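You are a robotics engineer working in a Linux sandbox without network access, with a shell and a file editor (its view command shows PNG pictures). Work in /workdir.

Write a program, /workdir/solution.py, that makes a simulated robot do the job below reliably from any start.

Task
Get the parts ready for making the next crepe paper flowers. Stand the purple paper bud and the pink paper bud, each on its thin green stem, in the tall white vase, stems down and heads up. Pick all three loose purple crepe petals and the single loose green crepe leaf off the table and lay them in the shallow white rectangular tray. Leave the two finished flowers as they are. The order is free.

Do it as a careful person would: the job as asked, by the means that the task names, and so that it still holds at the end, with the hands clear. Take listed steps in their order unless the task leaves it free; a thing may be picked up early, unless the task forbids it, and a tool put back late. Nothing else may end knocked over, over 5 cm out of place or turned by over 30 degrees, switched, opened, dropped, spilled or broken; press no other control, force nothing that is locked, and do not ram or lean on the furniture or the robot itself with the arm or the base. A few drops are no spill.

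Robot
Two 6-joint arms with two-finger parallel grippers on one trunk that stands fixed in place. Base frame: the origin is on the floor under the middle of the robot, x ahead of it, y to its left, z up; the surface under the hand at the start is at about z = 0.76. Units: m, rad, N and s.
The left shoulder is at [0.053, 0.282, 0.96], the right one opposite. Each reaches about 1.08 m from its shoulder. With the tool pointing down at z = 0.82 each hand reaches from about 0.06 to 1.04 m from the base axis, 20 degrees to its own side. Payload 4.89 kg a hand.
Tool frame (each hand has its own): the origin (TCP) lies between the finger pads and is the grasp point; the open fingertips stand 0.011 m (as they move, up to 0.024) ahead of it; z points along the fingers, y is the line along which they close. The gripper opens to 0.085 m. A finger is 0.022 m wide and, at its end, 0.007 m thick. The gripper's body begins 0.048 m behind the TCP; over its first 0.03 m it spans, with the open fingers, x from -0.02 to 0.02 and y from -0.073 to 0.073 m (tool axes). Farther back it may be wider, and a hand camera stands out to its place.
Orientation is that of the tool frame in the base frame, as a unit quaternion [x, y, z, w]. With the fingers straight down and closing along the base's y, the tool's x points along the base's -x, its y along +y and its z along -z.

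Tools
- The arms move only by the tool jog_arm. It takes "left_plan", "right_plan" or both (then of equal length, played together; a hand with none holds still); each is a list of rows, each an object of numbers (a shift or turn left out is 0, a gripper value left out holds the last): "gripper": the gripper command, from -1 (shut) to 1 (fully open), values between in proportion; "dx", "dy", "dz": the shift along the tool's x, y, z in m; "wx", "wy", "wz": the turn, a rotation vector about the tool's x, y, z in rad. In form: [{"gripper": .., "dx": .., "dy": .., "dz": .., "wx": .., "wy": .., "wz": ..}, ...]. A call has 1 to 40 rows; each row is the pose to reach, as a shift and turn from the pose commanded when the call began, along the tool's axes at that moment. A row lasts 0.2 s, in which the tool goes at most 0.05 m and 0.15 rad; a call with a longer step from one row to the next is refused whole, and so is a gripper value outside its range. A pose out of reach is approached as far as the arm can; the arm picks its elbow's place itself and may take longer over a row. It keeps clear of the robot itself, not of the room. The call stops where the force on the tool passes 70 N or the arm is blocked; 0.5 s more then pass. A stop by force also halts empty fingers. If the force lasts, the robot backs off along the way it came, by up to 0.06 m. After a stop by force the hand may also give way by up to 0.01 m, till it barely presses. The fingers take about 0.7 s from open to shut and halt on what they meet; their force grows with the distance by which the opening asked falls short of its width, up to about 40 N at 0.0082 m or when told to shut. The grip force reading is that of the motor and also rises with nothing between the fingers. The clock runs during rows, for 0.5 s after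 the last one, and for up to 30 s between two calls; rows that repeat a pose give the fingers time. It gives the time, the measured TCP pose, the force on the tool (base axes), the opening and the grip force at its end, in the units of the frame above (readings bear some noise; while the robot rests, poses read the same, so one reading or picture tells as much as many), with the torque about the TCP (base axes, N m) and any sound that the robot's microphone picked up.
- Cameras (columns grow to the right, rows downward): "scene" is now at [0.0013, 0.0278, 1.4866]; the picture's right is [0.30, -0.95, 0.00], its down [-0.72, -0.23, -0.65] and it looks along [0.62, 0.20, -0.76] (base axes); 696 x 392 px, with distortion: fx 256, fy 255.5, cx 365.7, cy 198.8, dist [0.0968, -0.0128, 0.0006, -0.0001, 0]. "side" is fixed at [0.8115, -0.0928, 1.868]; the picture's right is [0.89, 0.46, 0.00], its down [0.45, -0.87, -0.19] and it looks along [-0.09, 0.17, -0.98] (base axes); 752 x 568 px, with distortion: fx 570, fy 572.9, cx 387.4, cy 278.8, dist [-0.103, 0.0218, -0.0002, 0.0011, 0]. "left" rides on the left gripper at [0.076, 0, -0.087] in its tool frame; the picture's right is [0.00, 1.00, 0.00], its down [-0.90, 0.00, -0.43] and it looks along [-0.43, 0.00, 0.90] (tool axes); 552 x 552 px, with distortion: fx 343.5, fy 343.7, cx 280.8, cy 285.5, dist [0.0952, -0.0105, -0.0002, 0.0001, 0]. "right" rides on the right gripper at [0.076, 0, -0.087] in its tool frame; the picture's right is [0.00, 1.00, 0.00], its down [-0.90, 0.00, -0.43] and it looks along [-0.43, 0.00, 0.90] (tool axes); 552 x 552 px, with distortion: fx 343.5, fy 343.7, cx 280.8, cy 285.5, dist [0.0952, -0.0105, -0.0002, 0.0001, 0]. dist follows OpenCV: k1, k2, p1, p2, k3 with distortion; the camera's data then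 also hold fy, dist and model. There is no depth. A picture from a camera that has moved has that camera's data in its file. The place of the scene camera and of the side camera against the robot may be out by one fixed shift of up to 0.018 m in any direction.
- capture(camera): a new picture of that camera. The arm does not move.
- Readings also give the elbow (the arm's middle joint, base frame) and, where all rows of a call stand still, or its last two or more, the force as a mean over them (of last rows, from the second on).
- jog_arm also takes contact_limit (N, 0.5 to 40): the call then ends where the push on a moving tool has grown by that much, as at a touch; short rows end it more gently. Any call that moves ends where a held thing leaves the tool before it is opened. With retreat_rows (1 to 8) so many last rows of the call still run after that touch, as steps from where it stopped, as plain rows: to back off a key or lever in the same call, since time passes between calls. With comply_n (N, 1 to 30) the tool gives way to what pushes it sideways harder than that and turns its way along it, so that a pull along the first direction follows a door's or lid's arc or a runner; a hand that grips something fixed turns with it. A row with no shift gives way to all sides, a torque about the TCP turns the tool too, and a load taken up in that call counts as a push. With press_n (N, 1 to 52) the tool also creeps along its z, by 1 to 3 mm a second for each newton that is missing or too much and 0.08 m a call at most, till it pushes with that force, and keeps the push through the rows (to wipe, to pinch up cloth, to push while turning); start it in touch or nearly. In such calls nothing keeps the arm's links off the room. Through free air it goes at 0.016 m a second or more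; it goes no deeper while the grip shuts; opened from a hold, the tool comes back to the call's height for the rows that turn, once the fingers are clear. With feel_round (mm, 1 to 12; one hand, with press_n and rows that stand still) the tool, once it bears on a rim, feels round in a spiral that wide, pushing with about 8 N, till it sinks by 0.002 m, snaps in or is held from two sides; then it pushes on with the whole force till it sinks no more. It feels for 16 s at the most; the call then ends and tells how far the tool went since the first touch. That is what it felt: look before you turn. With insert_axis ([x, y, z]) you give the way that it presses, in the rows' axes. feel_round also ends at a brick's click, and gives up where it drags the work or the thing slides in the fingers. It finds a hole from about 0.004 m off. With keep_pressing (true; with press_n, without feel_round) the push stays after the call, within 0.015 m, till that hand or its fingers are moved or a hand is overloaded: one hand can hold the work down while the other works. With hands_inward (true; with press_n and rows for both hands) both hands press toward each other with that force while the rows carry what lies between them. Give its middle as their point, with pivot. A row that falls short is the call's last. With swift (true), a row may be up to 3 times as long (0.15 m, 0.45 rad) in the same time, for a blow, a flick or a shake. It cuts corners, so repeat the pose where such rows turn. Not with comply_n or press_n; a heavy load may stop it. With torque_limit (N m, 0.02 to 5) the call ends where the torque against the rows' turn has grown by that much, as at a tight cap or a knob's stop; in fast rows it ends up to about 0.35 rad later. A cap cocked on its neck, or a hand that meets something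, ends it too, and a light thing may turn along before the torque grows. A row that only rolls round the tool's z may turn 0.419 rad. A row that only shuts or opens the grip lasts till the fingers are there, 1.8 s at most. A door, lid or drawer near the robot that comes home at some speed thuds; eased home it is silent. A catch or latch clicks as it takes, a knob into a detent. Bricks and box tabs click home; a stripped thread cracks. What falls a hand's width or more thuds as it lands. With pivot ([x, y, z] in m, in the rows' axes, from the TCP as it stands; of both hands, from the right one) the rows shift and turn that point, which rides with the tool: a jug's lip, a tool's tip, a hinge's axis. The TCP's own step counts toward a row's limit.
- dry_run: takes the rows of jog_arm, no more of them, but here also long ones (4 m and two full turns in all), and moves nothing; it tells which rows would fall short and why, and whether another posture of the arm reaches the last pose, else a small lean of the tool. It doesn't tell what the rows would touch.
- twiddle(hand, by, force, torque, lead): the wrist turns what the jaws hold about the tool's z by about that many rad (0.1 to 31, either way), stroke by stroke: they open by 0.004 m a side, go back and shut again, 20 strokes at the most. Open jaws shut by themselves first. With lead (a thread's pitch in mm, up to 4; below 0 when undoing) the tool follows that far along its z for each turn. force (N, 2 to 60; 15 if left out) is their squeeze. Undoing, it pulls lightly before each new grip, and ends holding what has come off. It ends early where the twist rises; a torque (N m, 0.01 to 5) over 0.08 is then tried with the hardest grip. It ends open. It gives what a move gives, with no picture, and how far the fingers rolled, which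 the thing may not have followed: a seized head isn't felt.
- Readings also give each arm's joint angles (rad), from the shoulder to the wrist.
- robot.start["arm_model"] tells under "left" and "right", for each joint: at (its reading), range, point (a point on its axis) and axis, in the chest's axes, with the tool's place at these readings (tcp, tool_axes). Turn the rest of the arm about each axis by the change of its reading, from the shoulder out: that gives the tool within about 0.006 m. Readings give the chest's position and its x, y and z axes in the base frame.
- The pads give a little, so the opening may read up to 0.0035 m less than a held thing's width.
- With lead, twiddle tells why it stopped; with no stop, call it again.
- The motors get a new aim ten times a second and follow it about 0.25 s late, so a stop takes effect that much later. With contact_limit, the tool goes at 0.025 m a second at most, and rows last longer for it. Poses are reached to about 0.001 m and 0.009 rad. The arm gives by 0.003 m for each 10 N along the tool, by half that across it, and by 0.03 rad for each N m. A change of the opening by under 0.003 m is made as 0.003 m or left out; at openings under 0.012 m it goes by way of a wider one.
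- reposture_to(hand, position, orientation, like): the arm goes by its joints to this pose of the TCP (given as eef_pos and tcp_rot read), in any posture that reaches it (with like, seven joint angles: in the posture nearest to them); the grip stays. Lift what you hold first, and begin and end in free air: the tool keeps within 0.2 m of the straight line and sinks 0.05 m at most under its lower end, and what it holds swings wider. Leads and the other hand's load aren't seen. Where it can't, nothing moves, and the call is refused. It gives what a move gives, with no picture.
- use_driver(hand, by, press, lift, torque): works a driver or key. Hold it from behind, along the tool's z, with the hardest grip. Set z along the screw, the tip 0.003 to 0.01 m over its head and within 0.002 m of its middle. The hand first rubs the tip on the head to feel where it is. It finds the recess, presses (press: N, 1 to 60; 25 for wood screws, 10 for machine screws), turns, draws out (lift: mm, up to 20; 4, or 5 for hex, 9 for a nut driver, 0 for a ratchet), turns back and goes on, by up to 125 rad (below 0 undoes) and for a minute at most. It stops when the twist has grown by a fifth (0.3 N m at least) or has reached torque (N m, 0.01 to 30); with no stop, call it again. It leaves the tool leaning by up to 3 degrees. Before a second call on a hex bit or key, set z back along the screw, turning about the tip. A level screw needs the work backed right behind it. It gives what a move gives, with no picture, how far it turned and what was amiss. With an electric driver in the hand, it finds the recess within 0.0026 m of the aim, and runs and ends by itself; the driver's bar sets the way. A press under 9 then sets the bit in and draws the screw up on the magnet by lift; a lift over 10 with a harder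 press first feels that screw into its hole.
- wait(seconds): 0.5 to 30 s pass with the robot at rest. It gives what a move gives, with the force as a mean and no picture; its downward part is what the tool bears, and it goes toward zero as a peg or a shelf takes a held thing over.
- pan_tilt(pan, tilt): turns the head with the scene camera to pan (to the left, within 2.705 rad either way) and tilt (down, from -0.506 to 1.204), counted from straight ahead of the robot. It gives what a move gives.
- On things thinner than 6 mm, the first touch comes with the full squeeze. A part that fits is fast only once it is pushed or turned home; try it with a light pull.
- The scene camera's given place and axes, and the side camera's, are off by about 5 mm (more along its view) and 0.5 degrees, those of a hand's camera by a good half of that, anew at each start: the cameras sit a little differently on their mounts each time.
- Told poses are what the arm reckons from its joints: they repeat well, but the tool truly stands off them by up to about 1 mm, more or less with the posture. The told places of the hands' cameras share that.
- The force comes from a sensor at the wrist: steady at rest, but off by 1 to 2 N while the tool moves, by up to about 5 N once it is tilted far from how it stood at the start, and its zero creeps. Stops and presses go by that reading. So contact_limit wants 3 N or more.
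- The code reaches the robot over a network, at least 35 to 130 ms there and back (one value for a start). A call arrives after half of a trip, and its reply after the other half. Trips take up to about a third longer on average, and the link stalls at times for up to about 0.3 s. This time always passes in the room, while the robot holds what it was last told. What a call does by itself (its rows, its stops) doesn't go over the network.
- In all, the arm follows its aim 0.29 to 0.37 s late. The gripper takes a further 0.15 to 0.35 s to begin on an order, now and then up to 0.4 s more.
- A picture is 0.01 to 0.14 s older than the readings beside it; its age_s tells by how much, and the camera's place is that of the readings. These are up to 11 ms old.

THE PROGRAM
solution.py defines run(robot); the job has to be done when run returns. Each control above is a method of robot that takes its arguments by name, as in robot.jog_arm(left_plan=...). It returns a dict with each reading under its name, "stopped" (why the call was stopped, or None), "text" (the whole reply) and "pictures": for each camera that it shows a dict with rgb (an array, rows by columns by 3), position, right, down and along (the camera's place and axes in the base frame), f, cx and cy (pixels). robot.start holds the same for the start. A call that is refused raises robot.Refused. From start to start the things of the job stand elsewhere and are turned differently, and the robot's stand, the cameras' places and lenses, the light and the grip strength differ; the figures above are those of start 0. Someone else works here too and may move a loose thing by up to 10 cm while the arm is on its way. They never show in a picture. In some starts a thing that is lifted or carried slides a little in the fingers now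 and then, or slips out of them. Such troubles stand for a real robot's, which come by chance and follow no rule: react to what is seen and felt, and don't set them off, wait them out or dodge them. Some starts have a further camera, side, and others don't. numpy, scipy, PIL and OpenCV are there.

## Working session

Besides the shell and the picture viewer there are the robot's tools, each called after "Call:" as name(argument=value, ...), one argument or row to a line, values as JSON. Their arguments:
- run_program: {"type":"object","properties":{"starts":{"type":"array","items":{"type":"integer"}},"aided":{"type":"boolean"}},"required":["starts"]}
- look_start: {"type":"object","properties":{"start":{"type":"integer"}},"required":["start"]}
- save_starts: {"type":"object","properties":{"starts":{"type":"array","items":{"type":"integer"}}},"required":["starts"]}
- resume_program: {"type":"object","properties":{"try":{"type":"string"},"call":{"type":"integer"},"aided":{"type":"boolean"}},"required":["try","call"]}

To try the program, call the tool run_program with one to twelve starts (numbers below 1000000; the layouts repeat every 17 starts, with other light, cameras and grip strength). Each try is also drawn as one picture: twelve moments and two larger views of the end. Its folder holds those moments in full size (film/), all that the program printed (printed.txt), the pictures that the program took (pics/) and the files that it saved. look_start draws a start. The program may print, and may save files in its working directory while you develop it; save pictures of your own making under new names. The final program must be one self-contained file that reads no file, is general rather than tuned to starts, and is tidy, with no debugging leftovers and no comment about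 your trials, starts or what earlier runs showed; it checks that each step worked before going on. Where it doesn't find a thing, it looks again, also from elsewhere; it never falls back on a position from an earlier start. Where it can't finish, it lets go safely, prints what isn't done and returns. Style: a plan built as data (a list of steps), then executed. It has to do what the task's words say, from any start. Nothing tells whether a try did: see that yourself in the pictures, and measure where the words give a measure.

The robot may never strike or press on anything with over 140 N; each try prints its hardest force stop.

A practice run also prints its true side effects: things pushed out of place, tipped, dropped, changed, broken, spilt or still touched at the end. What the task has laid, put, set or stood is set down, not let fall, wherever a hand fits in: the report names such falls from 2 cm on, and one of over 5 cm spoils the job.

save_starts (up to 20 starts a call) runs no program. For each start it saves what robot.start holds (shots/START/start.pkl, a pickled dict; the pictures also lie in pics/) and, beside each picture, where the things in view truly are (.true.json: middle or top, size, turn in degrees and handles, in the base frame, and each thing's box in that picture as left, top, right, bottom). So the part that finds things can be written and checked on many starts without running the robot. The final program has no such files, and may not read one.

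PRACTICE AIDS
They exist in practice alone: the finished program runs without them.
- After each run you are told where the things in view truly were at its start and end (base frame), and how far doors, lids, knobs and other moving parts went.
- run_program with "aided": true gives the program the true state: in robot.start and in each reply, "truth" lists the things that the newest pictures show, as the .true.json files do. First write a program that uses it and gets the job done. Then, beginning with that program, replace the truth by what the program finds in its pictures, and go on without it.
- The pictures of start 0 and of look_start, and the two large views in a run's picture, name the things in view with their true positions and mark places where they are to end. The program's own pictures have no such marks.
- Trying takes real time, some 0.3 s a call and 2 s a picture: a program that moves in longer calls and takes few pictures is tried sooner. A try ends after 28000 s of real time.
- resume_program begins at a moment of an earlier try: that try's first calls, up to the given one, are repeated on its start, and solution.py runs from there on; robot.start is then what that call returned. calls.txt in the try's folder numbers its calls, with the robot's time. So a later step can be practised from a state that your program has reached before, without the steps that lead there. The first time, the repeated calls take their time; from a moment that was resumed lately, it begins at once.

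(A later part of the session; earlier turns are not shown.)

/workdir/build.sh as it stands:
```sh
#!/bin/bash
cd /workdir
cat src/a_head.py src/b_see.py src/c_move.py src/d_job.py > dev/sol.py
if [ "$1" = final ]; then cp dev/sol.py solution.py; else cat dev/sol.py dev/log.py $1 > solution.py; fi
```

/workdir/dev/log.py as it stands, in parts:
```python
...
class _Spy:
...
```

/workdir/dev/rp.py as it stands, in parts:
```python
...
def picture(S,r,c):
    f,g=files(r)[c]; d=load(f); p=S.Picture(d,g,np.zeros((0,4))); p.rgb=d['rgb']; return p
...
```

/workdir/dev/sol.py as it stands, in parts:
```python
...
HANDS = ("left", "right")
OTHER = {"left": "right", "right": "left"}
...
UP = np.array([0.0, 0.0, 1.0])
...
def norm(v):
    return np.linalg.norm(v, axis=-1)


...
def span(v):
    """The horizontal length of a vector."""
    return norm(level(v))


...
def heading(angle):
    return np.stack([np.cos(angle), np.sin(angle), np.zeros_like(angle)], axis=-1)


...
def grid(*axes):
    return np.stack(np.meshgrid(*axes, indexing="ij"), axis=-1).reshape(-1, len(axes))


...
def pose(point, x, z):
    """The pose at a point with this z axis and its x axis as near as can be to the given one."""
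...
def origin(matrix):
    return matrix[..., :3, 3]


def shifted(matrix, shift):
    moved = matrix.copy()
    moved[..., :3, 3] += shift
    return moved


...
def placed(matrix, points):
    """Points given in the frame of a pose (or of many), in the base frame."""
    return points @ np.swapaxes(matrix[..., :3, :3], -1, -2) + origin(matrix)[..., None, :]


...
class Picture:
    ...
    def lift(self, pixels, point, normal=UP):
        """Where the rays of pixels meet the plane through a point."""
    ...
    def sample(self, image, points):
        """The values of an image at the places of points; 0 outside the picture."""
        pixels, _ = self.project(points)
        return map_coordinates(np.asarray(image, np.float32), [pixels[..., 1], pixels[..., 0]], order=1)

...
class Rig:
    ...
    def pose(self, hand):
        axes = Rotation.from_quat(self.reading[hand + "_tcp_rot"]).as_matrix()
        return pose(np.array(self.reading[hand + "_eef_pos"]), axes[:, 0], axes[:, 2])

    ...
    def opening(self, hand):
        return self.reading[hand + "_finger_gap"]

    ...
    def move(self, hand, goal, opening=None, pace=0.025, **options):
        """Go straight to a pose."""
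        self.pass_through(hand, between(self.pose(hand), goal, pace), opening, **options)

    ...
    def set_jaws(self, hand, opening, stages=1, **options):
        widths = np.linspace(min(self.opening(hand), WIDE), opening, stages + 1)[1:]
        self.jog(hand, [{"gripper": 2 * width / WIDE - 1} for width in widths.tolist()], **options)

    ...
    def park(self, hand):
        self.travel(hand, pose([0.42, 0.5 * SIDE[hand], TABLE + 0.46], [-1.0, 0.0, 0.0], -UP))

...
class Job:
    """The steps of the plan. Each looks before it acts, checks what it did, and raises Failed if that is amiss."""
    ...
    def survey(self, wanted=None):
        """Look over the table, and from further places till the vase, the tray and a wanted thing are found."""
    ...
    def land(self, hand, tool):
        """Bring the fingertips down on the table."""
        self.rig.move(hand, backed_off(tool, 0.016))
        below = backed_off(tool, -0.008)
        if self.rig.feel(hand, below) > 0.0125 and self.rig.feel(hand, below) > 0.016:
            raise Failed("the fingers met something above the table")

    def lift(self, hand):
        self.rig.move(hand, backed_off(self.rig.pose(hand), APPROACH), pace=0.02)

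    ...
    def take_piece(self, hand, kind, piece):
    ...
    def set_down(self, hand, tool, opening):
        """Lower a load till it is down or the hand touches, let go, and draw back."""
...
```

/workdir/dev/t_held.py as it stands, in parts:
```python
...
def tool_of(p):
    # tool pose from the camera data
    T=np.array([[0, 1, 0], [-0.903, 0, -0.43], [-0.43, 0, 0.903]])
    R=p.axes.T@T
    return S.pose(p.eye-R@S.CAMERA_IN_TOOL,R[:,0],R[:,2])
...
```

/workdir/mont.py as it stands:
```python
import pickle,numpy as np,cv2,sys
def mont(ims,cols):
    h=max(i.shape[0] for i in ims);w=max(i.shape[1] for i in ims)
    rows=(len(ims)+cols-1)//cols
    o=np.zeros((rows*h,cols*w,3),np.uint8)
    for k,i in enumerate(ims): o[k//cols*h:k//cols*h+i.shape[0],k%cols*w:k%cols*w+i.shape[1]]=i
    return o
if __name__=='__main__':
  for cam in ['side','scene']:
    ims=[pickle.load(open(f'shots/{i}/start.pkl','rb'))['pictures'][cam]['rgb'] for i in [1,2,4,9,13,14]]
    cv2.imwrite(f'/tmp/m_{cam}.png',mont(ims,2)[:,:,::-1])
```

View /workdir/runs/004_start0/film.png

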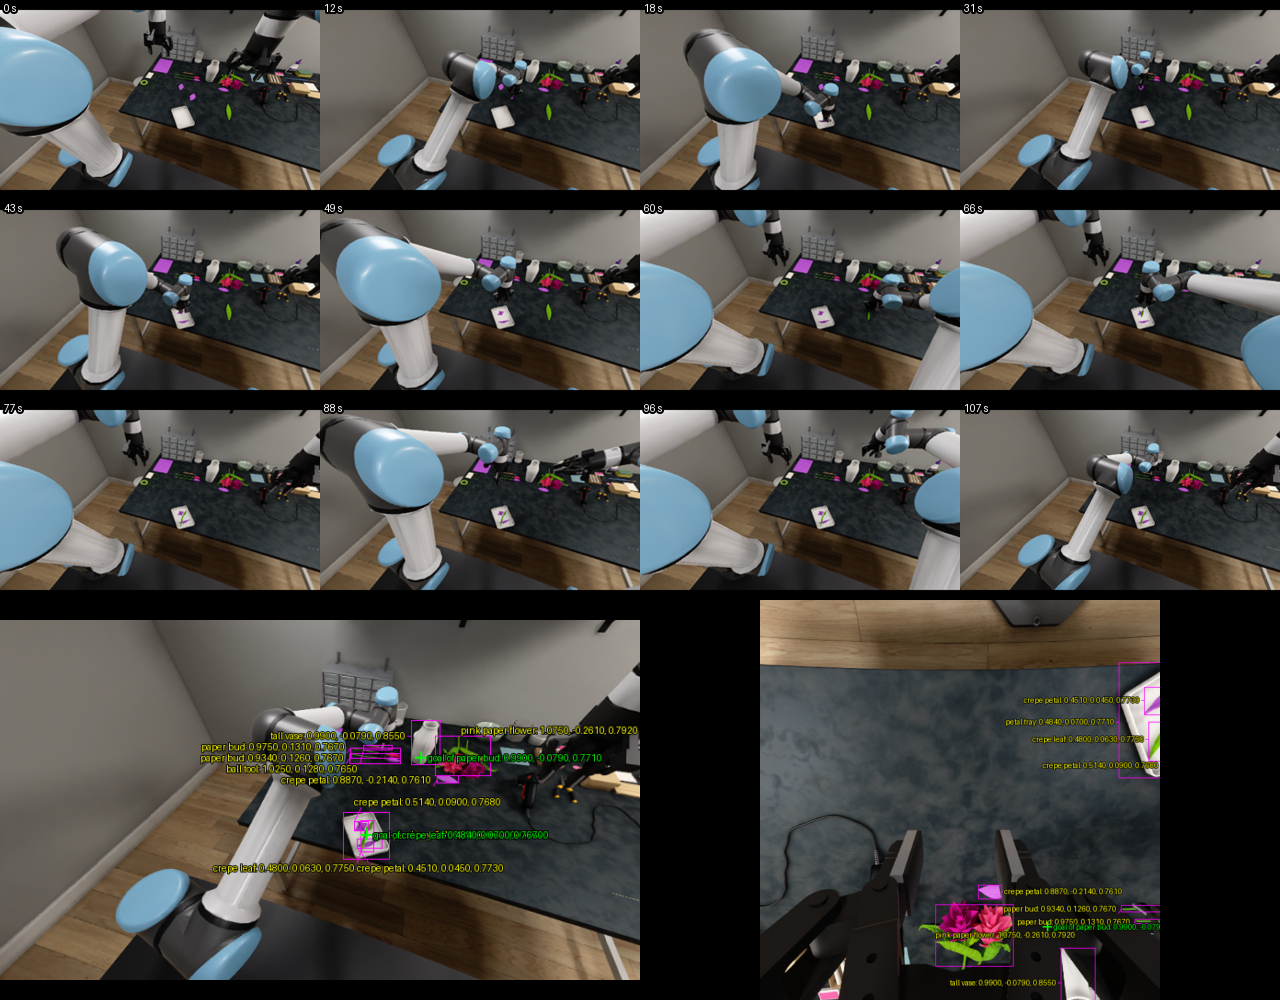

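```bash
cd /workdir && cat > dev/x_arch.py <<'E'


# ---- experiment: arch tightness
def run(robot):
    import random
    robot = _Spy(robot)
    job = Job(robot); rig = job.rig
    job.survey()
    def state(hand, tag, near):
        T = [t for t in robot.capture(camera=hand)['truth'] if t['name'] == 'crepe petal']
        t = min(T, key=lambda t: norm(np.array(t['centre']) - near))
        inv = np.linalg.inv(rig.pose(hand)); c = np.array(t['own_corners'])
        loc = placed(inv, np.array([t['centre']]))[0]; cl = placed(inv, c)
        return f"{tag} c{(loc*1000).round().astype(int)} cz{(cl[:,2]*1000).round().astype(int)} open {t['lies_open']} top {t['top_z']}"
    for piece in list(job.scene.loose['petal']):
        arch, press, stages = random.choice([0.026, 0.021, 0.016]), random.choice([3, 7]), random.choice([1, 5])
        hand = min(HANDS, key=lambda hand: span(piece.middle - rig.arms[hand].base))
        rig.park(OTHER[hand])
        out = [f'arch {arch} press {press} stages {stages}']
        def squeeze(hand, kind, tool):
            job.land(hand, tool); t0 = rig.reading['t']
            rig.set_jaws(hand, arch, stages=stages, press_n=press)
            out.append(f"dt {rig.reading['t']-t0:.1f} F {rig.reading[hand+'_contact_force'][2]} gap {rig.opening(hand)}")
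            low = rig.pose(hand)
            try:
                job.lift(hand); high = rig.pose(hand)
                out.append(state(hand, 'lifted', origin(high)))
                if span(origin(high) - job.scene.vase) > 0.2:
                    for w in (1.0,):
                        rig.move(hand, shifted(high, [-0.1, 0, 0.0]) @ pose(np.zeros(3), heading(w), UP), pace=0.04)
                        rig.move(hand, high, pace=0.04)
                else:
                    rig.move(hand, shifted(high, 0.1 * UP), pace=0.04); rig.move(hand, high, pace=0.04)
                out.append(state(hand, 'shaken', origin(high)))
                job.set_down(hand, shifted(low, 0.006 * UP), 0.053)
            except Failed as e:
                out.append(str(e)[:120]); job.lift(hand)
            out.append(state(hand, 'laid', origin(low)))
        job.squeeze = squeeze
        try: job.take_piece(hand, 'petal', piece)
        except Failed as e: out.append(str(e))
        print(' | '.join(out))
E
./build.sh dev/x_arch.py
```

```text
(no output)
```

Call:
run_program(
  starts=[1,3,4,5,6,7,8,18],
  aided=true,
)

```text
start 1: the program ran to its end; ended at 118 s after 67 calls; force stops 0; side effects: none; picture: runs/012_start1/film.png
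truly, at the start (base frame, m): paper bud middle [0.884, -0.024, 0.767], turned -88.0 degrees; tall vase middle [0.66, -0.251, 0.855], turned -66.0 degrees; paper bud middle [0.925, -0.019, 0.767], turned -91.0 degrees; crepe petal middle [0.837, -0.364, 0.761], its own corners [[0.824, -0.339, 0.762], [0.818, -0.379, 0.762], [0.853, -0.383, 0.762], [0.855, -0.342, 0.762]], 100% lying open; petal tray middle [0.537, 0.05, 0.771], turned -5.0 degrees; crepe petal middle [0.667, -0.118, 0.761], its own corners [[0.641, -0.13, 0.762], [0.681, -0.139, 0.762], [0.687, -0.103, 0.762], [0.646, -0.098, 0.761]], 100% lying open; crepe petal middle [0.763, 0.006, 0.761], its own corners [[0.741, -0.012, 0.762], [0.781, -0.011, 0.762], [0.778, 0.025, 0.762], [0.738, 0.02, 0.761]], 100% lying open; crepe leaf middle [0.6, -0.4, 0.762], its own corners [[0.557, -0.414, 0.76], [0.631, -0.414, 0.76], [0.63, -0.386, 0.766], [0.556, -0.39, 0.766]], 100% lying open
truly, at the end (base frame, m): paper bud middle [0.884, -0.024, 0.767], turned -88.0 degrees; tall vase middle [0.66, -0.251, 0.855], turned -66.0 degrees; paper bud middle [0.925, -0.019, 0.767], turned -91.0 degrees; crepe petal middle [0.778, -0.365, 0.771], its own corners [[0.772, -0.34, 0.766], [0.764, -0.38, 0.763], [0.786, -0.384, 0.763], [0.792, -0.344, 0.765]], 83% lying open; petal tray middle [0.537, 0.05, 0.771], turned -5.0 degrees; crepe petal middle [0.667, -0.118, 0.768], its own corners [[0.642, -0.125, 0.762], [0.681, -0.135, 0.761], [0.686, -0.107, 0.763], [0.646, -0.101, 0.763]], 95% lying open; crepe petal middle [0.752, 0.004, 0.761], its own corners [[0.728, 0.02, 0.762], [0.769, 0.021, 0.761], [0.769, -0.015, 0.76], [0.728, -0.012, 0.761]], 100% lying open; crepe leaf middle [0.6, -0.4, 0.762],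 its own corners [[0.557, -0.414, 0.76], [0.631, -0.414, 0.76], [0.63, -0.386, 0.766], [0.556, -0.39, 0.766]], 100% lying open; pink paper flower middle [1.025, -0.411, 0.792], turned -90.0 degrees; magenta paper flower middle [1.006, -0.474, 0.793], turned -90.0 degrees; glue gun middle [0.813, -0.638, 0.821], turned -90.0 degrees; glue gun trigger middle [0.83, -0.638, 0.795], turned to -0.0 degrees (shut 0.0, open 18.0); crumpled paper scrap middle [1.067, -0.232, 0.772], turned 10.0 degrees; crumpled paper scrap middle [1.085, -0.26, 0.772], turned -90.0 degrees; scrap dish middle [1.085, -0.24, 0.78], turned -90.0 degrees; crumpled paper scrap middle [1.102, -0.23, 0.772], turned -40.0 degrees
truly, parts that move: glue gun trigger turns from 0 (shut) to 18 (open) degrees: -0 at the start, -0 to -0 on the way, -0 at the end; glue gun switch turns from -12 (shut) to 12 (open) degrees: -12 at the start, -12 to -12 on the way, -12 at the end
arch 0.026 press 7 stages 1 | dt 2.3 F 10.4 gap 0.0216 | the right hand did not get to its place (stopped in row 3 (right hand): the held thing left the tool; the commanded pose | laid c[  9  -1 163] cz[162 163 164 163] open 1.0 top 0.762
arch 0.026 press 3 stages 5 | dt 8.2 F 2.9 gap 0.0244 | lifted c[-1  1  7] cz[14 16 16 14] open 0.73 top 0.886 | shaken c[-1  1  8] cz[15 17 17 15] open 0.71 top 0.886 | laid c[ -2   0 126] cz[132 133 131 131] open 0.95 top 0.773
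arch 0.016 press 3 stages 5 | dt 12.2 F 4.9 gap 0.0136 | lifted c[0 1 7] cz[14 17 16 13] open 0.54 top 0.888 | shaken c[0 0 7] cz[14 17 17 13] open 0.53 top 0.887 | laid c[ -1  -2 123] cz[128 131 131 129] open 0.83 top 0.778

start 3: the program ran to its end; ended at 106 s after 70 calls; force stops 0; side effects: none; picture: runs/012_start3/film.png
truly, at the start (base frame, m): paper bud middle [0.884, 0.076, 0.767], turned -88.0 degrees; tall vase middle [0.784, -0.054, 0.855], turned 74.0 degrees; paper bud middle [0.925, 0.081, 0.767], turned -91.0 degrees; crepe petal middle [0.837, -0.264, 0.761], its own corners [[0.824, -0.239, 0.762], [0.818, -0.279, 0.762], [0.853, -0.283, 0.762], [0.855, -0.242, 0.762]], 100% lying open; petal tray middle [0.449, 0.13, 0.771], turned 52.0 degrees; crepe petal middle [0.667, -0.018, 0.761], its own corners [[0.641, -0.03, 0.762], [0.681, -0.039, 0.762], [0.687, -0.003, 0.762], [0.646, 0.002, 0.761]], 100% lying open; crepe petal middle [0.763, 0.106, 0.761], its own corners [[0.741, 0.088, 0.762], [0.781, 0.089, 0.762], [0.778, 0.125, 0.762], [0.738, 0.12, 0.761]], 100% lying open; crepe leaf middle [0.6, -0.3, 0.762], its own corners [[0.557, -0.314, 0.76], [0.631, -0.314, 0.76], [0.63, -0.286, 0.766], [0.556, -0.29, 0.766]], 100% lying open
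truly, at the end (base frame, m): paper bud middle [0.884, 0.076, 0.767], turned -88.0 degrees; tall vase middle [0.784, -0.054, 0.855], turned 74.0 degrees; paper bud middle [0.925, 0.081, 0.767], turned -91.0 degrees; crepe petal middle [0.794, -0.218, 0.771], its own corners [[0.786, -0.193, 0.765], [0.783, -0.234, 0.762], [0.804, -0.235, 0.763], [0.804, -0.195, 0.764]], 76% lying open; petal tray middle [0.449, 0.13, 0.771], turned 52.0 degrees; crepe petal middle [0.667, -0.02, 0.767], its own corners [[0.641, -0.028, 0.763], [0.68, -0.038, 0.762], [0.686, -0.009, 0.762], [0.646, -0.003, 0.763]], 100% lying open; crepe petal middle [0.765, 0.114, 0.773], its own corners [[0.741, 0.106, 0.767], [0.781, 0.101, 0.764], [0.783, 0.122, 0.765], [0.743, 0.125, 0.767]], 77% lying open; crepe leaf middle [0.6, -0.3, 0.762], its own corners [[0.557, -0.314, 0.76], [0.631, -0.314, 0.76], [0.63, -0.286, 0.766], [0.556, -0.29, 0.766]], 100% lying open; pink paper flower middle [1.025, -0.311, 0.792], turned -90.0 degrees; magenta paper flower middle [1.006, -0.374, 0.793], turned -90.0 degrees; crumpled paper scrap middle [1.067, -0.132, 0.772], turned 10.0 degrees; crumpled paper scrap middle [1.085, -0.16, 0.772], turned -90.0 degrees; glue gun middle [0.813, -0.538, 0.821], turned -90.0 degrees; scrap dish middle [1.085, -0.14, 0.78], turned -90.0 degrees; glue gun trigger middle [0.83, -0.538, 0.795], turned to -0.0 degrees (shut 0.0, open 18.0); crumpled paper scrap middle [1.102, -0.13, 0.772], turned -40.0 degrees
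truly, parts that move: second third bits cabinet drawer slides from 0 (shut) to 94 (open) mm: 0 at the start, 0 to 0 on the way, 0 at the end; glue gun trigger turns from 0 (shut) to 18 (open) degrees: -0 at the start, -0 to -0 on the way, -0 at the end; glue gun switch turns from -12 (shut) to 12 (open) degrees: -12 at the start, -12 to -12 on the way, -12 at the end
arch 0.021 press 3 stages 1 | dt 1.6 F 6.0 gap 0.0224 | the left hand did not get to its place (stopped in row 6 (left hand): the held thing left the tool; the commanded pose i | laid c[ -8   9 209] cz[215 218 217 215] open 0.77 top 0.779
arch 0.026 press 7 stages 1 | dt 1.6 F 8.6 gap 0.0276 | lifted c[-2 -3 11] cz[17 21 19 15] open 0.79 top 0.882 | shaken c[-3 -3 12] cz[17 22 20 15] open 0.78 top 0.882 | laid c[ -2  -4 128] cz[132 133 133 132] open 1.0 top 0.772
arch 0.016 press 7 stages 5 | dt 2.7 F 7.1 gap 0.0168 | lifted c[-1 -4  8] cz[ 8 20 23 13] open 0.51 top 0.892 | shaken c[-2 -3  9] cz[ 9 20 23 14] open 0.53 top 0.892 | laid c[ -5   0 126] cz[131 135 134 133] open 0.76 top 0.777

start 4: the program ran to its end; ended at 129 s after 78 calls; force stops 0; side effects: none; picture: runs/012_start4/film.png
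truly, at the start (base frame, m): paper bud middle [0.834, 0.126, 0.767], turned -88.0 degrees; tall vase middle [0.676, -0.106, 0.855], turned -166.0 degrees; paper bud middle [0.875, 0.131, 0.767], turned -91.0 degrees; crepe petal middle [0.787, -0.214, 0.761], its own corners [[0.774, -0.189, 0.762], [0.768, -0.229, 0.762], [0.803, -0.233, 0.762], [0.805, -0.192, 0.762]], 100% lying open; petal tray middle [0.467, 0.1, 0.771], turned -82.0 degrees; crepe petal middle [0.617, 0.032, 0.761], its own corners [[0.591, 0.021, 0.762], [0.631, 0.011, 0.762], [0.637, 0.047, 0.762], [0.596, 0.052, 0.761]], 100% lying open; crepe petal middle [0.713, 0.156, 0.761], its own corners [[0.691, 0.138, 0.762], [0.731, 0.14, 0.762], [0.728, 0.175, 0.762], [0.688, 0.17, 0.761]], 100% lying open; crepe leaf middle [0.55, -0.25, 0.762], its own corners [[0.507, -0.264, 0.76], [0.581, -0.263, 0.76], [0.58, -0.236, 0.766], [0.507, -0.24, 0.766]], 100% lying open
truly, at the end (base frame, m): paper bud middle [0.834, 0.126, 0.767], turned -88.0 degrees; tall vase middle [0.676, -0.106, 0.855], turned -166.0 degrees; paper bud middle [0.875, 0.131, 0.767], turned -91.0 degrees; crepe petal middle [0.728, -0.211, 0.769], its own corners [[0.71, -0.19, 0.764], [0.717, -0.23, 0.762], [0.745, -0.224, 0.764], [0.735, -0.185, 0.766]], 97% lying open; petal tray middle [0.467, 0.1, 0.771], turned -82.0 degrees; crepe petal middle [0.617, 0.03, 0.768], its own corners [[0.592, 0.022, 0.762], [0.631, 0.013, 0.762], [0.636, 0.041, 0.762], [0.595, 0.046, 0.763]], 95% lying open; crepe petal middle [0.712, 0.154, 0.767], its own corners [[0.689, 0.138, 0.763], [0.73, 0.14, 0.762], [0.727, 0.171, 0.762], [0.687, 0.166, 0.763]], 100% lying open; crepe leaf middle [0.55, -0.25, 0.762], its own corners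 [[0.507, -0.264, 0.76], [0.581, -0.263, 0.76], [0.58, -0.236, 0.766], [0.507, -0.24, 0.766]], 100% lying open; ball tool middle [0.925, 0.128, 0.765], turned -86.0 degrees; pink paper flower middle [0.975, -0.261, 0.792], turned -90.0 degrees; florist wire middle [0.71, 0.403, 0.761]; florist wire middle [0.71, 0.424, 0.761]; crumpled paper scrap middle [1.017, -0.081, 0.772], turned 10.0 degrees; magenta paper flower middle [0.956, -0.324, 0.793], turned -90.0 degrees; florist wire middle [0.71, 0.445, 0.761]; scrap dish middle [1.035, -0.09, 0.78], turned -90.0 degrees
truly, parts that move: top right bits cabinet drawer slides from 0 (shut) to 94 (open) mm: 0 at the start, 0 to 0 on the way, 0 at the end; glue gun switch turns from -12 (shut) to 12 (open) degrees: -12 at the start, -12 to -12 on the way, -12 at the end; glue gun trigger turns from 0 (shut) to 18 (open) degrees: -0 at the start, -0 to -0 on the way, -0 at the end; wire stand turns from 0 (shut) to 95 (open) degrees: 0.1 at the start, 0.1 to 0.1 on the way, 0.1 at the end; pliers handle turns from 0 (shut) to 24 (open) degrees: 12 at the start, 12 to 12 on the way, 12 at the end
arch 0.026 press 3 stages 1 | dt 5.7 F 2.9 gap 0.0265 | lifted c[ 5 -1  7] cz[13 16 16 13] open 0.83 top 0.886 | shaken c[ 3 -1  8] cz[13 17 16 12] open 0.83 top 0.886 | laid c[  5   0 127] cz[131 132 132 131] open 1.0 top 0.771
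arch 0.021 press 7 stages 1 | dt 1.5 F 7.4 gap 0.0213 | lifted c[-4  0 10] cz[15 22 18 12] open 0.73 top 0.886 | shaken c[-4  0 10] cz[15 22 17 12] open 0.72 top 0.886 | laid c[ -6  -3 126] cz[131 133 131 129] open 0.97 top 0.774
arch 0.026 press 3 stages 5 | dt 16.7 F 3.0 gap 0.0255 | lifted c[4 1 9] cz[15 17 18 15] open 0.7 top 0.886 | shaken c[3 1 8] cz[15 16 17 14] open 0.68 top 0.886 | laid c[  3   0 127] cz[133 133 133 132] open 0.95 top 0.773

start 5: the program ran to its end; ended at 113 s after 76 calls; force stops 0; side effects: none; picture: runs/012_start5/film.png
truly, at the start (base frame, m): paper bud middle [0.834, 0.176, 0.767], turned -88.0 degrees; tall vase middle [0.657, -0.103, 0.855], turned -37.0 degrees; paper bud middle [0.875, 0.181, 0.767], turned -91.0 degrees; crepe petal middle [0.787, -0.164, 0.761], its own corners [[0.774, -0.139, 0.762], [0.768, -0.179, 0.762], [0.803, -0.183, 0.762], [0.805, -0.142, 0.762]], 100% lying open; petal tray middle [0.417, 0.156, 0.771], turned -35.0 degrees; crepe petal middle [0.617, 0.082, 0.761], its own corners [[0.591, 0.07, 0.762], [0.631, 0.061, 0.762], [0.637, 0.097, 0.762], [0.596, 0.102, 0.761]], 100% lying open; crepe petal middle [0.713, 0.206, 0.761], its own corners [[0.691, 0.188, 0.762], [0.732, 0.189, 0.762], [0.728, 0.225, 0.762], [0.688, 0.22, 0.761]], 100% lying open; crepe leaf middle [0.55, -0.2, 0.762], its own corners [[0.507, -0.214, 0.76], [0.581, -0.214, 0.76], [0.58, -0.186, 0.766], [0.507, -0.19, 0.766]], 100% lying open
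truly, at the end (base frame, m): paper bud middle [0.834, 0.176, 0.767], turned -88.0 degrees; tall vase middle [0.657, -0.103, 0.855], turned -37.0 degrees; paper bud middle [0.875, 0.181, 0.767], turned -91.0 degrees; crepe petal middle [0.709, -0.241, 0.77], its own corners [[0.703, -0.217, 0.764], [0.698, -0.257, 0.762], [0.719, -0.259, 0.763], [0.721, -0.219, 0.764]], 77% lying open; petal tray middle [0.417, 0.156, 0.771], turned -35.0 degrees; crepe petal middle [0.618, 0.075, 0.771], its own corners [[0.593, 0.068, 0.765], [0.633, 0.061, 0.764], [0.636, 0.085, 0.763], [0.596, 0.09, 0.766]], 84% lying open; crepe petal middle [0.712, 0.189, 0.768], its own corners [[0.688, 0.179, 0.761], [0.728, 0.174, 0.76], [0.731, 0.202, 0.763], [0.69, 0.205, 0.765]], 96% lying open; crepe leaf middle [0.55, -0.2, 0.762], its own corners [[0.507, -0.214, 0.76], [0.581, -0.214, 0.76], [0.58, -0.186, 0.766], [0.507, -0.19, 0.766]], 100% lying open; ball tool middle [0.925, 0.178, 0.765], turned -86.0 degrees; pink paper flower middle [0.975, -0.211, 0.792], turned -90.0 degrees; florist wire middle [0.71, 0.453, 0.761]; florist wire middle [0.71, 0.474, 0.761]; crumpled paper scrap middle [1.017, -0.032, 0.772], turned 10.0 degrees; magenta paper flower middle [0.956, -0.274, 0.793], turned -90.0 degrees; florist wire middle [0.71, 0.495, 0.761]
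truly, parts that move: glue gun switch turns from -12 (shut) to 12 (open) degrees: -12 at the start, -12 to -12 on the way, -12 at the end; glue gun trigger turns from 0 (shut) to 18 (open) degrees: -0 at the start, -0 to -0 on the way, -0 at the end; wire stand turns from 0 (shut) to 95 (open) degrees: 0.1 at the start, 0.1 to 0.1 on the way, 0.1 at the end; pliers handle turns from 0 (shut) to 24 (open) degrees: 12 at the start, 12 to 12 on the way, 12 at the end; top right bits cabinet drawer slides from 0 (shut) to 94 (open) mm: 0 at the start, 0 to 0 on the way, 0 at the end
arch 0.016 press 3 stages 5 | dt 3.0 F 2.6 gap 0.0152 | lifted c[-1 -1  8] cz[15 18 18 16] open 0.5 top 0.888 | shaken c[-1 -1  9] cz[16 19 19 16] open 0.51 top 0.889 | laid c[ -2   2 126] cz[132 133 133 132] open 0.77 top 0.777
arch 0.026 press 7 stages 1 | dt 2.4 F 8.6 gap 0.0266 | lifted c[0 3 8] cz[15 17 17 15] open 0.76 top 0.882 | shaken c[0 3 8] cz[14 16 17 15] open 0.76 top 0.883 | laid c[  2 -13 126] cz[133 135 132 129] open 0.96 top 0.772
arch 0.016 press 3 stages 1 | dt 2.2 F 3.5 gap 0.0155 | lifted c[-3 -1 10] cz[16 19 19 16] open 0.59 top 0.885 | shaken c[-4  0 10] cz[16 20 20 16] open 0.59 top 0.885 | laid c[ -3  -2 123] cz[129 130 131 128] open 0.84 top 0.777

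start 6: the program ran to its end; ended at 121 s after 76 calls; force stops 0; side effects: none; picture: runs/012_start6/film.png
truly, at the start (base frame, m): paper bud middle [0.934, 0.126, 0.767], turned -88.0 degrees; tall vase middle [0.768, -0.057, 0.855], turned 60.0 degrees; paper bud middle [0.975, 0.131, 0.767], turned -91.0 degrees; crepe petal middle [0.887, -0.214, 0.761], its own corners [[0.874, -0.189, 0.762], [0.868, -0.229, 0.762], [0.903, -0.233, 0.762], [0.905, -0.192, 0.762]], 100% lying open; petal tray middle [0.541, -0.017, 0.771], turned -16.0 degrees; crepe petal middle [0.717, 0.032, 0.761], its own corners [[0.691, 0.021, 0.762], [0.731, 0.011, 0.762], [0.737, 0.047, 0.762], [0.696, 0.052, 0.761]], 100% lying open; crepe petal middle [0.813, 0.156, 0.761], its own corners [[0.791, 0.138, 0.762], [0.831, 0.14, 0.762], [0.828, 0.175, 0.762], [0.788, 0.17, 0.761]], 100% lying open; crepe leaf middle [0.65, -0.25, 0.762], its own corners [[0.607, -0.264, 0.76], [0.681, -0.263, 0.76], [0.68, -0.236, 0.766], [0.607, -0.24, 0.766]], 100% lying open
truly, at the end (base frame, m): paper bud middle [0.934, 0.126, 0.767], turned -88.0 degrees; tall vase middle [0.768, -0.057, 0.855], turned 60.0 degrees; paper bud middle [0.975, 0.131, 0.767], turned -91.0 degrees; crepe petal middle [0.829, -0.214, 0.769], its own corners [[0.825, -0.189, 0.762], [0.815, -0.228, 0.76], [0.838, -0.233, 0.763], [0.845, -0.194, 0.764]], 86% lying open; petal tray middle [0.541, -0.017, 0.771], turned -16.0 degrees; crepe petal middle [0.717, 0.034, 0.768], its own corners [[0.692, 0.025, 0.762], [0.732, 0.016, 0.764], [0.736, 0.045, 0.761], [0.696, 0.052, 0.767]], 98% lying open; crepe petal middle [0.814, 0.158, 0.768], its own corners [[0.791, 0.143, 0.764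], [0.832, 0.143, 0.762], [0.83, 0.174, 0.762], [0.789, 0.17, 0.764]], 100% lying open; crepe leaf middle [0.65, -0.25, 0.762], its own corners [[0.607, -0.264, 0.76], [0.681, -0.263, 0.76], [0.68, -0.236, 0.766], [0.607, -0.24, 0.766]], 100% lying open; ball tool middle [1.025, 0.128, 0.765], turned -86.0 degrees; pink paper flower middle [1.075, -0.261, 0.792], turned -90.0 degrees; florist wire middle [0.81, 0.403, 0.761]; florist wire middle [0.81, 0.424, 0.761]; crumpled paper scrap middle [1.117, -0.081, 0.772], turned 10.0 degrees; florist wire middle [0.81, 0.445, 0.761]; magenta paper flower middle [1.056, -0.324, 0.793], turned -90.0 degrees
truly, parts that move: glue gun switch turns from -12 (shut) to 12 (open) degrees: -12 at the start, -12 to -12 on the way, -12 at the end; glue gun trigger turns from 0 (shut) to 18 (open) degrees: -0 at the start, -0 to -0 on the way, -0 at the end; pliers handle turns from 0 (shut) to 24 (open) degrees: 12 at the start, 12 to 12 on the way, 12 at the end
arch 0.021 press 7 stages 1 | dt 1.5 F 9.8 gap 0.022 | lifted c[-2 -6 12] cz[16 18 23 21] open 0.67 top 0.878 | shaken c[-2 -6 14] cz[17 19 26 23] open 0.67 top 0.877 | laid c[ -2  -3 126] cz[133 135 132 131] open 0.86 top 0.774
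arch 0.026 press 3 stages 1 | dt 2.7 F 4.1 gap 0.0257 | lifted c[ 1 -1  9] cz[24 11  9 23] open 0.74 top 0.9 | shaken c[ 2 -1 10] cz[26 11  9 24] open 0.71 top 0.901 | laid c[ -4   0 128] cz[132 134 134 132] open 1.0 top 0.772
arch 0.021 press 7 stages 1 | dt 1.9 F 8.1 gap 0.022 | lifted c[-4  0  8] cz[19 13 18 12] open 0.7 top 0.883 | shaken c[-3  0  9] cz[19 14 19 12] open 0.69 top 0.883 | laid c[ -4   1 128] cz[134 132 135 129] open 0.98 top 0.772

start 7: the program ran to its end; ended at 129 s after 77 calls; force stops 0; side effects: none; picture: runs/012_start7/film.png
truly, at the start (base frame, m): paper bud middle [0.934, 0.126, 0.767], turned -88.0 degrees; tall vase middle [0.791, -0.155, 0.855], turned 172.0 degrees; paper bud middle [0.975, 0.131, 0.767], turned -91.0 degrees; crepe petal middle [0.887, -0.214, 0.761], its own corners [[0.874, -0.189, 0.762], [0.868, -0.229, 0.762], [0.903, -0.233, 0.762], [0.905, -0.192, 0.762]], 100% lying open; petal tray middle [0.558, 0.065, 0.771], turned 111.0 degrees; crepe petal middle [0.717, 0.032, 0.761], its own corners [[0.691, 0.021, 0.762], [0.731, 0.011, 0.762], [0.737, 0.047, 0.762], [0.696, 0.052, 0.761]], 100% lying open; crepe petal middle [0.813, 0.156, 0.761], its own corners [[0.791, 0.138, 0.762], [0.831, 0.14, 0.762], [0.828, 0.175, 0.762], [0.788, 0.17, 0.761]], 100% lying open; crepe leaf middle [0.65, -0.25, 0.762], its own corners [[0.607, -0.264, 0.76], [0.681, -0.263, 0.76], [0.68, -0.236, 0.766], [0.607, -0.24, 0.766]], 100% lying open
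truly, at the end (base frame, m): paper bud middle [0.934, 0.126, 0.767], turned -88.0 degrees; tall vase middle [0.791, -0.155, 0.855], turned 172.0 degrees; paper bud middle [0.975, 0.131, 0.767], turned -91.0 degrees; crepe petal middle [0.812, -0.295, 0.771], its own corners [[0.805, -0.271, 0.765], [0.801, -0.311, 0.762], [0.821, -0.312, 0.762], [0.823, -0.272, 0.765]], 75% lying open; petal tray middle [0.558, 0.065, 0.771], turned 111.0 degrees; crepe petal middle [0.717, 0.035, 0.77], its own corners [[0.692, 0.027, 0.764], [0.732, 0.019, 0.764], [0.736, 0.045, 0.762], [0.696, 0.05, 0.764]], 88% lying open; crepe petal middle [0.818, 0.161, 0.768], its own corners [[0.798, 0.143, 0.763], [0.838, 0.152, 0.762], [0.83, 0.18, 0.763], [0.792, 0.167, 0.763]], 96% lying open; crepe leaf middle [0.65, -0.25, 0.762], its own corners [[0.607, -0.264, 0.76], [0.681, -0.263, 0.76], [0.68, -0.236, 0.766], [0.607, -0.24, 0.766]], 100% lying open; magenta paper flower middle [1.056, -0.324, 0.793], turned -90.0 degrees; glue gun switch middle [0.823, -0.472, 0.797], turned to -12.0 degrees (shut -12.0, open 12.0); pink paper flower middle [1.075, -0.261, 0.792], turned -90.0 degrees; glue gun middle [0.863, -0.488, 0.821], turned -90.0 degrees; glue gun trigger middle [0.88, -0.488, 0.795], turned to -0.0 degrees (shut 0.0, open 18.0); wire stand middle [0.933, -0.488, 0.766], turned to 0.1 degrees (shut 0.0, open 95.0); pliers handle middle [0.945, -0.626, 0.767], turned to 12.0 degrees (shut 0.0, open 24.0); crumpled paper scrap middle [1.135, -0.109, 0.772], turned -90.0 degrees
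truly, parts that move: glue gun switch turns from -12 (shut) to 12 (open) degrees: -12 at the start, -12 to -12 on the way, -12 at the end; glue gun trigger turns from 0 (shut) to 18 (open) degrees: -0 at the start, -0 to -0 on the way, -0 at the end; wire stand turns from 0 (shut) to 95 (open) degrees: 0.1 at the start, 0.1 to 0.1 on the way, 0.1 at the end; pliers handle turns from 0 (shut) to 24 (open) degrees: 12 at the start, 12 to 12 on the way, 12 at the end
arch 0.026 press 7 stages 5 | dt 2.9 F 7.8 gap 0.026 | lifted c[-2  0  9] cz[15 17 18 15] open 0.74 top 0.883 | shaken c[-1 -1  9] cz[17 16 16 16] open 0.74 top 0.885 | laid c[ -7   2 127] cz[132 133 132 132] open 0.96 top 0.773
arch 0.026 press 3 stages 1 | dt 2.7 F 4.7 gap 0.0252 | lifted c[-1 -1  8] cz[15 14 17 15] open 0.75 top 0.887 | shaken c[0 0 7] cz[17 13 16 16] open 0.76 top 0.887 | laid c[  0   0 125] cz[130 131 133 130] open 0.88 top 0.775
arch 0.016 press 3 stages 5 | dt 2.9 F 3.8 gap 0.0148 | lifted c[-4 -2  9] cz[25  8 11 26] open 0.41 top 0.905 | shaken c[-4 -3  9] cz[25  8 11 27] open 0.41 top 0.904 | laid c[  4   0 124] cz[130 133 133 130] open 0.75 top 0.778

start 8: the program ran to its end; ended at 121 s after 78 calls; force stops 0; side effects: none; picture: runs/012_start8/film.png
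truly, at the start (base frame, m): paper bud middle [0.834, 0.126, 0.767], turned -88.0 degrees; tall vase middle [0.673, -0.144, 0.855], turned -45.0 degrees; paper bud middle [0.875, 0.131, 0.767], turned -91.0 degrees; crepe petal middle [0.787, -0.214, 0.761], its own corners [[0.774, -0.189, 0.762], [0.768, -0.229, 0.762], [0.803, -0.233, 0.762], [0.805, -0.192, 0.762]], 100% lying open; petal tray middle [0.555, 0.212, 0.771], turned 25.0 degrees; crepe petal middle [0.617, 0.032, 0.761], its own corners [[0.591, 0.021, 0.762], [0.631, 0.011, 0.762], [0.637, 0.047, 0.762], [0.596, 0.052, 0.761]], 100% lying open; crepe petal middle [0.713, 0.156, 0.761], its own corners [[0.691, 0.138, 0.762], [0.731, 0.14, 0.762], [0.728, 0.175, 0.762], [0.688, 0.17, 0.761]], 100% lying open; crepe leaf middle [0.55, -0.25, 0.762], its own corners [[0.507, -0.264, 0.76], [0.581, -0.263, 0.76], [0.58, -0.236, 0.766], [0.507, -0.24, 0.766]], 100% lying open
truly, at the end (base frame, m): paper bud middle [0.834, 0.126, 0.767], turned -88.0 degrees; tall vase middle [0.673, -0.144, 0.855], turned -45.0 degrees; paper bud middle [0.875, 0.131, 0.767], turned -91.0 degrees; crepe petal middle [0.71, -0.294, 0.771], its own corners [[0.703, -0.269, 0.766], [0.697, -0.309, 0.763], [0.72, -0.312, 0.763], [0.723, -0.272, 0.764]], 84% lying open; petal tray middle [0.555, 0.212, 0.771], turned 25.0 degrees; crepe petal middle [0.617, 0.03, 0.772], its own corners [[0.592, 0.024, 0.765], [0.632, 0.016, 0.764], [0.636, 0.039, 0.763], [0.595, 0.045, 0.766]], 87% lying open; crepe petal middle [0.714, 0.155, 0.77], its own corners [[0.691, 0.142, 0.764], [0.732, 0.144, 0.762], [0.73, 0.169, 0.763], [0.69, 0.164, 0.765]], 86% lying open; crepe leaf middle [0.55, -0.25, 0.762], its own corners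 [[0.507, -0.264, 0.76], [0.581, -0.263, 0.76], [0.58, -0.236, 0.766], [0.507, -0.24, 0.766]], 100% lying open; ball tool middle [0.925, 0.128, 0.765], turned -86.0 degrees; pink paper flower middle [0.975, -0.261, 0.792], turned -90.0 degrees; florist wire middle [0.71, 0.403, 0.761]; florist wire middle [0.71, 0.424, 0.761]; crumpled paper scrap middle [1.017, -0.081, 0.772], turned 10.0 degrees; magenta paper flower middle [0.956, -0.324, 0.793], turned -90.0 degrees; florist wire middle [0.71, 0.445, 0.761]; scrap dish middle [1.035, -0.09, 0.78], turned -90.0 degrees
truly, parts that move: top right bits cabinet drawer slides from 0 (shut) to 94 (open) mm: 0 at the start, 0 to 0 on the way, 0 at the end; glue gun switch turns from -12 (shut) to 12 (open) degrees: -12 at the start, -12 to -12 on the way, -12 at the end; wire stand turns from 0 (shut) to 95 (open) degrees: 0.1 at the start, 0.1 to 0.1 on the way, 0.1 at the end; pliers handle turns from 0 (shut) to 24 (open) degrees: 12 at the start, 12 to 12 on the way, 12 at the end; glue gun trigger turns from 0 (shut) to 18 (open) degrees: -0 at the start, -0 to -0 on the way, -0 at the end
arch 0.021 press 3 stages 5 | dt 7.8 F 3.9 gap 0.0184 | lifted c[5 1 8] cz[16 16 17 16] open 0.61 top 0.888 | shaken c[4 2 8] cz[16 17 18 16] open 0.6 top 0.888 | laid c[  2   1 126] cz[132 134 133 131] open 0.86 top 0.776
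arch 0.016 press 3 stages 1 | dt 2.2 F 3.9 gap 0.0156 | lifted c[3 1 8] cz[13 18 18 14] open 0.54 top 0.89 | shaken c[3 2 8] cz[13 18 18 15] open 0.58 top 0.89 | laid c[  3   2 125] cz[130 133 133 132] open 0.84 top 0.776
arch 0.016 press 3 stages 1 | dt 1.7 F 3.0 gap 0.0144 | lifted c[0 1 7] cz[ 8 19 21  9] open 0.56 top 0.897 | shaken c[1 0 8] cz[ 9 20 22 10] open 0.58 top 0.897 | laid c[  4   0 122] cz[129 130 131 128] open 0.87 top 0.777

start 18: the program ran to its end; ended at 144 s after 75 calls; force stops 0; side effects: none; picture: runs/012_start18/film.png
truly, at the start (base frame, m): paper bud middle [0.884, -0.024, 0.767], turned -88.0 degrees; tall vase middle [0.66, -0.251, 0.855], turned -66.0 degrees; paper bud middle [0.925, -0.019, 0.767], turned -91.0 degrees; crepe petal middle [0.837, -0.364, 0.761], its own corners [[0.824, -0.339, 0.762], [0.818, -0.379, 0.762], [0.853, -0.383, 0.762], [0.855, -0.342, 0.762]], 100% lying open; petal tray middle [0.537, 0.05, 0.771], turned -5.0 degrees; crepe petal middle [0.667, -0.118, 0.761], its own corners [[0.641, -0.13, 0.762], [0.681, -0.139, 0.762], [0.687, -0.103, 0.762], [0.646, -0.098, 0.761]], 100% lying open; crepe petal middle [0.763, 0.006, 0.761], its own corners [[0.741, -0.012, 0.762], [0.781, -0.011, 0.762], [0.778, 0.025, 0.762], [0.738, 0.02, 0.761]], 100% lying open; crepe leaf middle [0.6, -0.4, 0.762], its own corners [[0.557, -0.414, 0.76], [0.631, -0.414, 0.76], [0.63, -0.386, 0.766], [0.556, -0.39, 0.766]], 100% lying open
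truly, at the end (base frame, m): paper bud middle [0.884, -0.024, 0.767], turned -88.0 degrees; tall vase middle [0.66, -0.251, 0.855], turned -66.0 degrees; paper bud middle [0.925, -0.019, 0.767], turned -91.0 degrees; crepe petal middle [0.783, -0.341, 0.769], its own corners [[0.778, -0.315, 0.763], [0.767, -0.354, 0.762], [0.792, -0.36, 0.763], [0.799, -0.32, 0.764]], 89% lying open; petal tray middle [0.537, 0.05, 0.771], turned -5.0 degrees; crepe petal middle [0.667, -0.115, 0.771], its own corners [[0.642, -0.122, 0.765], [0.681, -0.13, 0.764], [0.685, -0.106, 0.763], [0.645, -0.101, 0.765]], 87% lying open; crepe petal middle [0.757, 0.004, 0.769], its own corners [[0.742, -0.018, 0.764], [0.778, 0.0, 0.763], [0.764, 0.025, 0.763], [0.729, 0.004, 0.765]], 98% lying open; crepe leaf middle [0.6, -0.4, 0.762], its own corners [[0.557, -0.414, 0.76], [0.631, -0.414, 0.76], [0.63, -0.386, 0.766], [0.556, -0.39, 0.766]], 100% lying open; pink paper flower middle [1.025, -0.411, 0.792], turned -90.0 degrees; magenta paper flower middle [1.006, -0.474, 0.793], turned -90.0 degrees; glue gun switch middle [0.772, -0.622, 0.797], turned to -12.0 degrees (shut -12.0, open 12.0); glue gun middle [0.813, -0.638, 0.821], turned -90.0 degrees; glue gun trigger middle [0.83, -0.638, 0.795], turned to -0.0 degrees (shut 0.0, open 18.0); crumpled paper scrap middle [1.067, -0.232, 0.772], turned 10.0 degrees; crumpled paper scrap middle [1.085, -0.26, 0.772], turned -90.0 degrees; scrap dish middle [1.085, -0.24, 0.78], turned -90.0 degrees
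truly, parts that move: glue gun switch turns from -12 (shut) to 12 (open) degrees: -12 at the start, -12 to -12 on the way, -12 at the end; glue gun trigger turns from 0 (shut) to 18 (open) degrees: -0 at the start, -0 to -0 on the way, -0 at the end
arch 0.021 press 3 stages 1 | dt 5.7 F 2.6 gap 0.0216 | lifted c[ 3 -1  9] cz[17 20 17 13] open 0.71 top 0.884 | shaken c[ 3 -1  9] cz[17 20 16 13] open 0.7 top 0.884 | laid c[  9  -2 126] cz[131 132 132 130] open 0.98 top 0.774
arch 0.016 press 7 stages 5 | dt 17.0 F 7.9 gap 0.0144 | lifted c[-2 -2  8] cz[14 19 17 12] open 0.57 top 0.889 | shaken c[-3 -1  7] cz[14 18 17 12] open 0.54 top 0.889 | laid c[ -3   1 124] cz[131 131 132 131] open 0.87 top 0.777
arch 0.021 press 7 stages 5 | dt 7.3 F 5.6 gap 0.02 | lifted c[ 2 -1  9] cz[11 22 22 10] open 0.61 top 0.894 | shaken c[ 2 -1 10] cz[12 23 23 12] open 0.61 top 0.894 | laid c[ -3  -3 127] cz[132 133 133 132] open 0.89 top 0.775
```

```bash
cd /workdir && cat dev/ed.py dev/data.py dev/t_see.py && python - <<'E'
import sys; sys.path[:0]=['/workdir','/workdir/dev']
import sol as S, rp, cv2, numpy as np
from t_held import tool_of
for run,c in (('011_start2',59),('011_start2',113),('011_start2',43),('011_start1',115)):
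    p=rp.picture(S,run,c); t=tool_of(p)
    hsv=cv2.cvtColor(cv2.GaussianBlur(p.rgb.astype(np.float32)/255,(0,0),0.7),cv2.COLOR_RGB2HSV)
    pts=S.placed(t,S.grid(np.arange(-0.04,0.05,0.006),[0],[0.006]))
    print(run,c); print(np.array([p.sample(hsv[...,k],pts) for k in range(3)]).round(2))
E
```

```text
def sub(f,*pairs):
    s=open(f).read()
    for a,b in pairs:
        assert s.count(a)==1,(f,a,s.count(a))
        s=s.replace(a,b)
    open(f,'w').write(s)
def cut(f,a,b,new):
    s=open(f).read(); i=s.index(a); j=s.index(b,i) if b else len(s)
    open(f,'w').write(s[:i]+new+s[j:])
import glob,json,sys,os,numpy as np
sys.path[:0]=['/workdir','/workdir/dev']
from vis import load,proj
def layout(n):
    th={}
    for f in glob.glob(f'/workdir/shots/{n%17}/pics/*.true.json'):
        for t in json.load(open(f))['things']: th[(t['name'],tuple(t['centre']))]=t
    o={}
    for k in sorted(th): o.setdefault(k[0],[]).append(th[k])
    return o
def surveys():
    for d in sorted(glob.glob('/workdir/runs/007_start*')):
        n=int(d.split('start')[-1])
        yield n,[load(f) for f in sorted(glob.glob(d+'/pics/*.png')) if '/000_' not in f]
def starts():
    for d in sorted(glob.glob('/workdir/shots/*'),key=lambda s:int(s.split('/')[-1])):
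        yield int(d.split('/')[-1]),[load(d+f'/pics/000_{c}.png') for c in ('left','right')]
import sys,time; sys.path[:0]=['/workdir/dev']
from data import *; import sol as S, itertools, cv2
np.set_printoptions(precision=1,suppress=True)
for n,ps in itertools.chain(surveys(),starts() if len(sys.argv)>1 else []):
    L=layout(n); t=time.time(); P=[S.Picture(p,0.085) for p in ps]
    v=S.find_vase(P); t1=time.time(); tr=S.find_tray(P); t2=time.time()
    s=f'{n} '
    if v is None: s+='vase NONE'
    else: s+='vase %s %.2f'%((v-L['tall vase'][0]['centre'])[:2]*1000,S.edge_match(P,S.vase_edge,v[None],0.0025)[0][0])
    T=L['petal tray'][0]
    if tr is None: s+=' tray NONE'
    else: s+=' tray %s %.1f %.2f'%((tr.middle-T['centre'])[:2]*1000,(np.degrees(tr.yaw)-T['yaw']+90)%180-90,S.edge_match(P,S.tray_edge,np.array([[*tr.middle[:2],tr.yaw]]),0.0025)[0][0])
    for k,nm in (('petal','crepe petal'),('leaf','crepe leaf')):
        F=[f for p in P for f in S.find_pieces(p,k)]; C=np.array([t['centre'] for t in L[nm]])
        d=np.array([S.span(C-f.middle) for f in F]).reshape(-1,len(C))
        s+=f' {k} {(d<0.02).sum(0)} fp{(d.min(1)>0.02).sum()} e{d.min(1).max()*1000 if len(d) else 0:.0f}'
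        if len(F): s+=' %.0fx%.0f'%(np.median([f.length for f in F])*1000,np.median([f.width for f in F])*1000)
    for k,T in zip(S.BUDS,L['paper bud']):
        F=[b for b in (S.find_lying_bud(p,k) for p in P) if b is not None]
        s+=f' {k[:3]} '+','.join('%.0f/%.1f'%(S.span(b.middle-T['centre'])*1000,np.degrees(S.bearing(b.axis))-T['yaw']) for b in F)
    print(s,'t %.1f %.1f %.1f'%(t1-t,t2-t1,time.time()-t2))
011_start2 59
[[294.04 293.92 293.19 291.23 289.14 286.24 285.79 285.74 291.31 291.97
  292.87 293.02 293.43 293.6  293.78]
 [  0.51   0.51   0.53   0.58   0.7    0.79   0.8    0.79   0.58   0.56
    0.56   0.54   0.55   0.54   0.55]
 [  0.87   0.87   0.84   0.75   0.5    0.34   0.34   0.37   0.74   0.78
    0.8    0.82   0.81   0.82   0.82]]
011_start2 113
[[1.8760e+02 2.8525e+02 2.9157e+02 2.9147e+02 2.9081e+02 2.9108e+02
  2.9161e+02 2.9140e+02 2.9236e+02 2.9218e+02 2.9201e+02 2.9194e+02
  2.9040e+02 2.9133e+02 2.9181e+02]
 [2.1000e-01 6.0000e-01 7.6000e-01 6.6000e-01 5.9000e-01 5.7000e-01
  5.8000e-01 5.6000e-01 5.5000e-01 5.6000e-01 5.5000e-01 5.6000e-01
  6.0000e-01 6.5000e-01 6.5000e-01]
 [2.7000e-01 1.8000e-01 3.6000e-01 5.7000e-01 7.5000e-01 8.0000e-01
  7.9000e-01 8.1000e-01 8.4000e-01 8.3000e-01 8.2000e-01 7.9000e-01
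  6.8000e-01 5.5000e-01 5.5000e-01]]
011_start2 43
[[ 82.55  82.38  83.14  83.27  84.66  85.66  84.83  84.81  87.66  99.35
  101.69  99.89  97.84  91.01  87.48]
 [  0.95   0.95   0.95   0.96   0.97   0.97   0.96   0.96   0.97   0.98
    0.97   0.97   0.97   0.98   0.99]
 [  0.76   0.76   0.73   0.72   0.66   0.63   0.66   0.67   0.51   0.29
    0.27   0.3    0.33   0.44   0.53]]
011_start1 115
[[1.5750e+02 1.4514e+02 1.6801e+02 1.7238e+02 1.6183e+02 1.5590e+02
  1.5784e+02 1.6147e+02 1.6761e+02 1.7554e+02 1.9698e+02 3.0204e+02
  3.0148e+02 3.0090e+02 3.0197e+02]
 [5.0000e-02 4.0000e-02 7.0000e-02 6.0000e-02 5.0000e-02 4.0000e-02
  3.0000e-02 3.0000e-02 4.0000e-02 5.0000e-02 7.0000e-02 4.3000e-01
  5.2000e-01 5.2000e-01 5.0000e-01]
 [3.2000e-01 3.3000e-01 3.3000e-01 3.1000e-01 3.3000e-01 3.2000e-01
  3.6000e-01 3.7000e-01 3.7000e-01 3.6000e-01 3.5000e-01 8.1000e-01
  8.7000e-01 8.7000e-01 9.0000e-01]]
```

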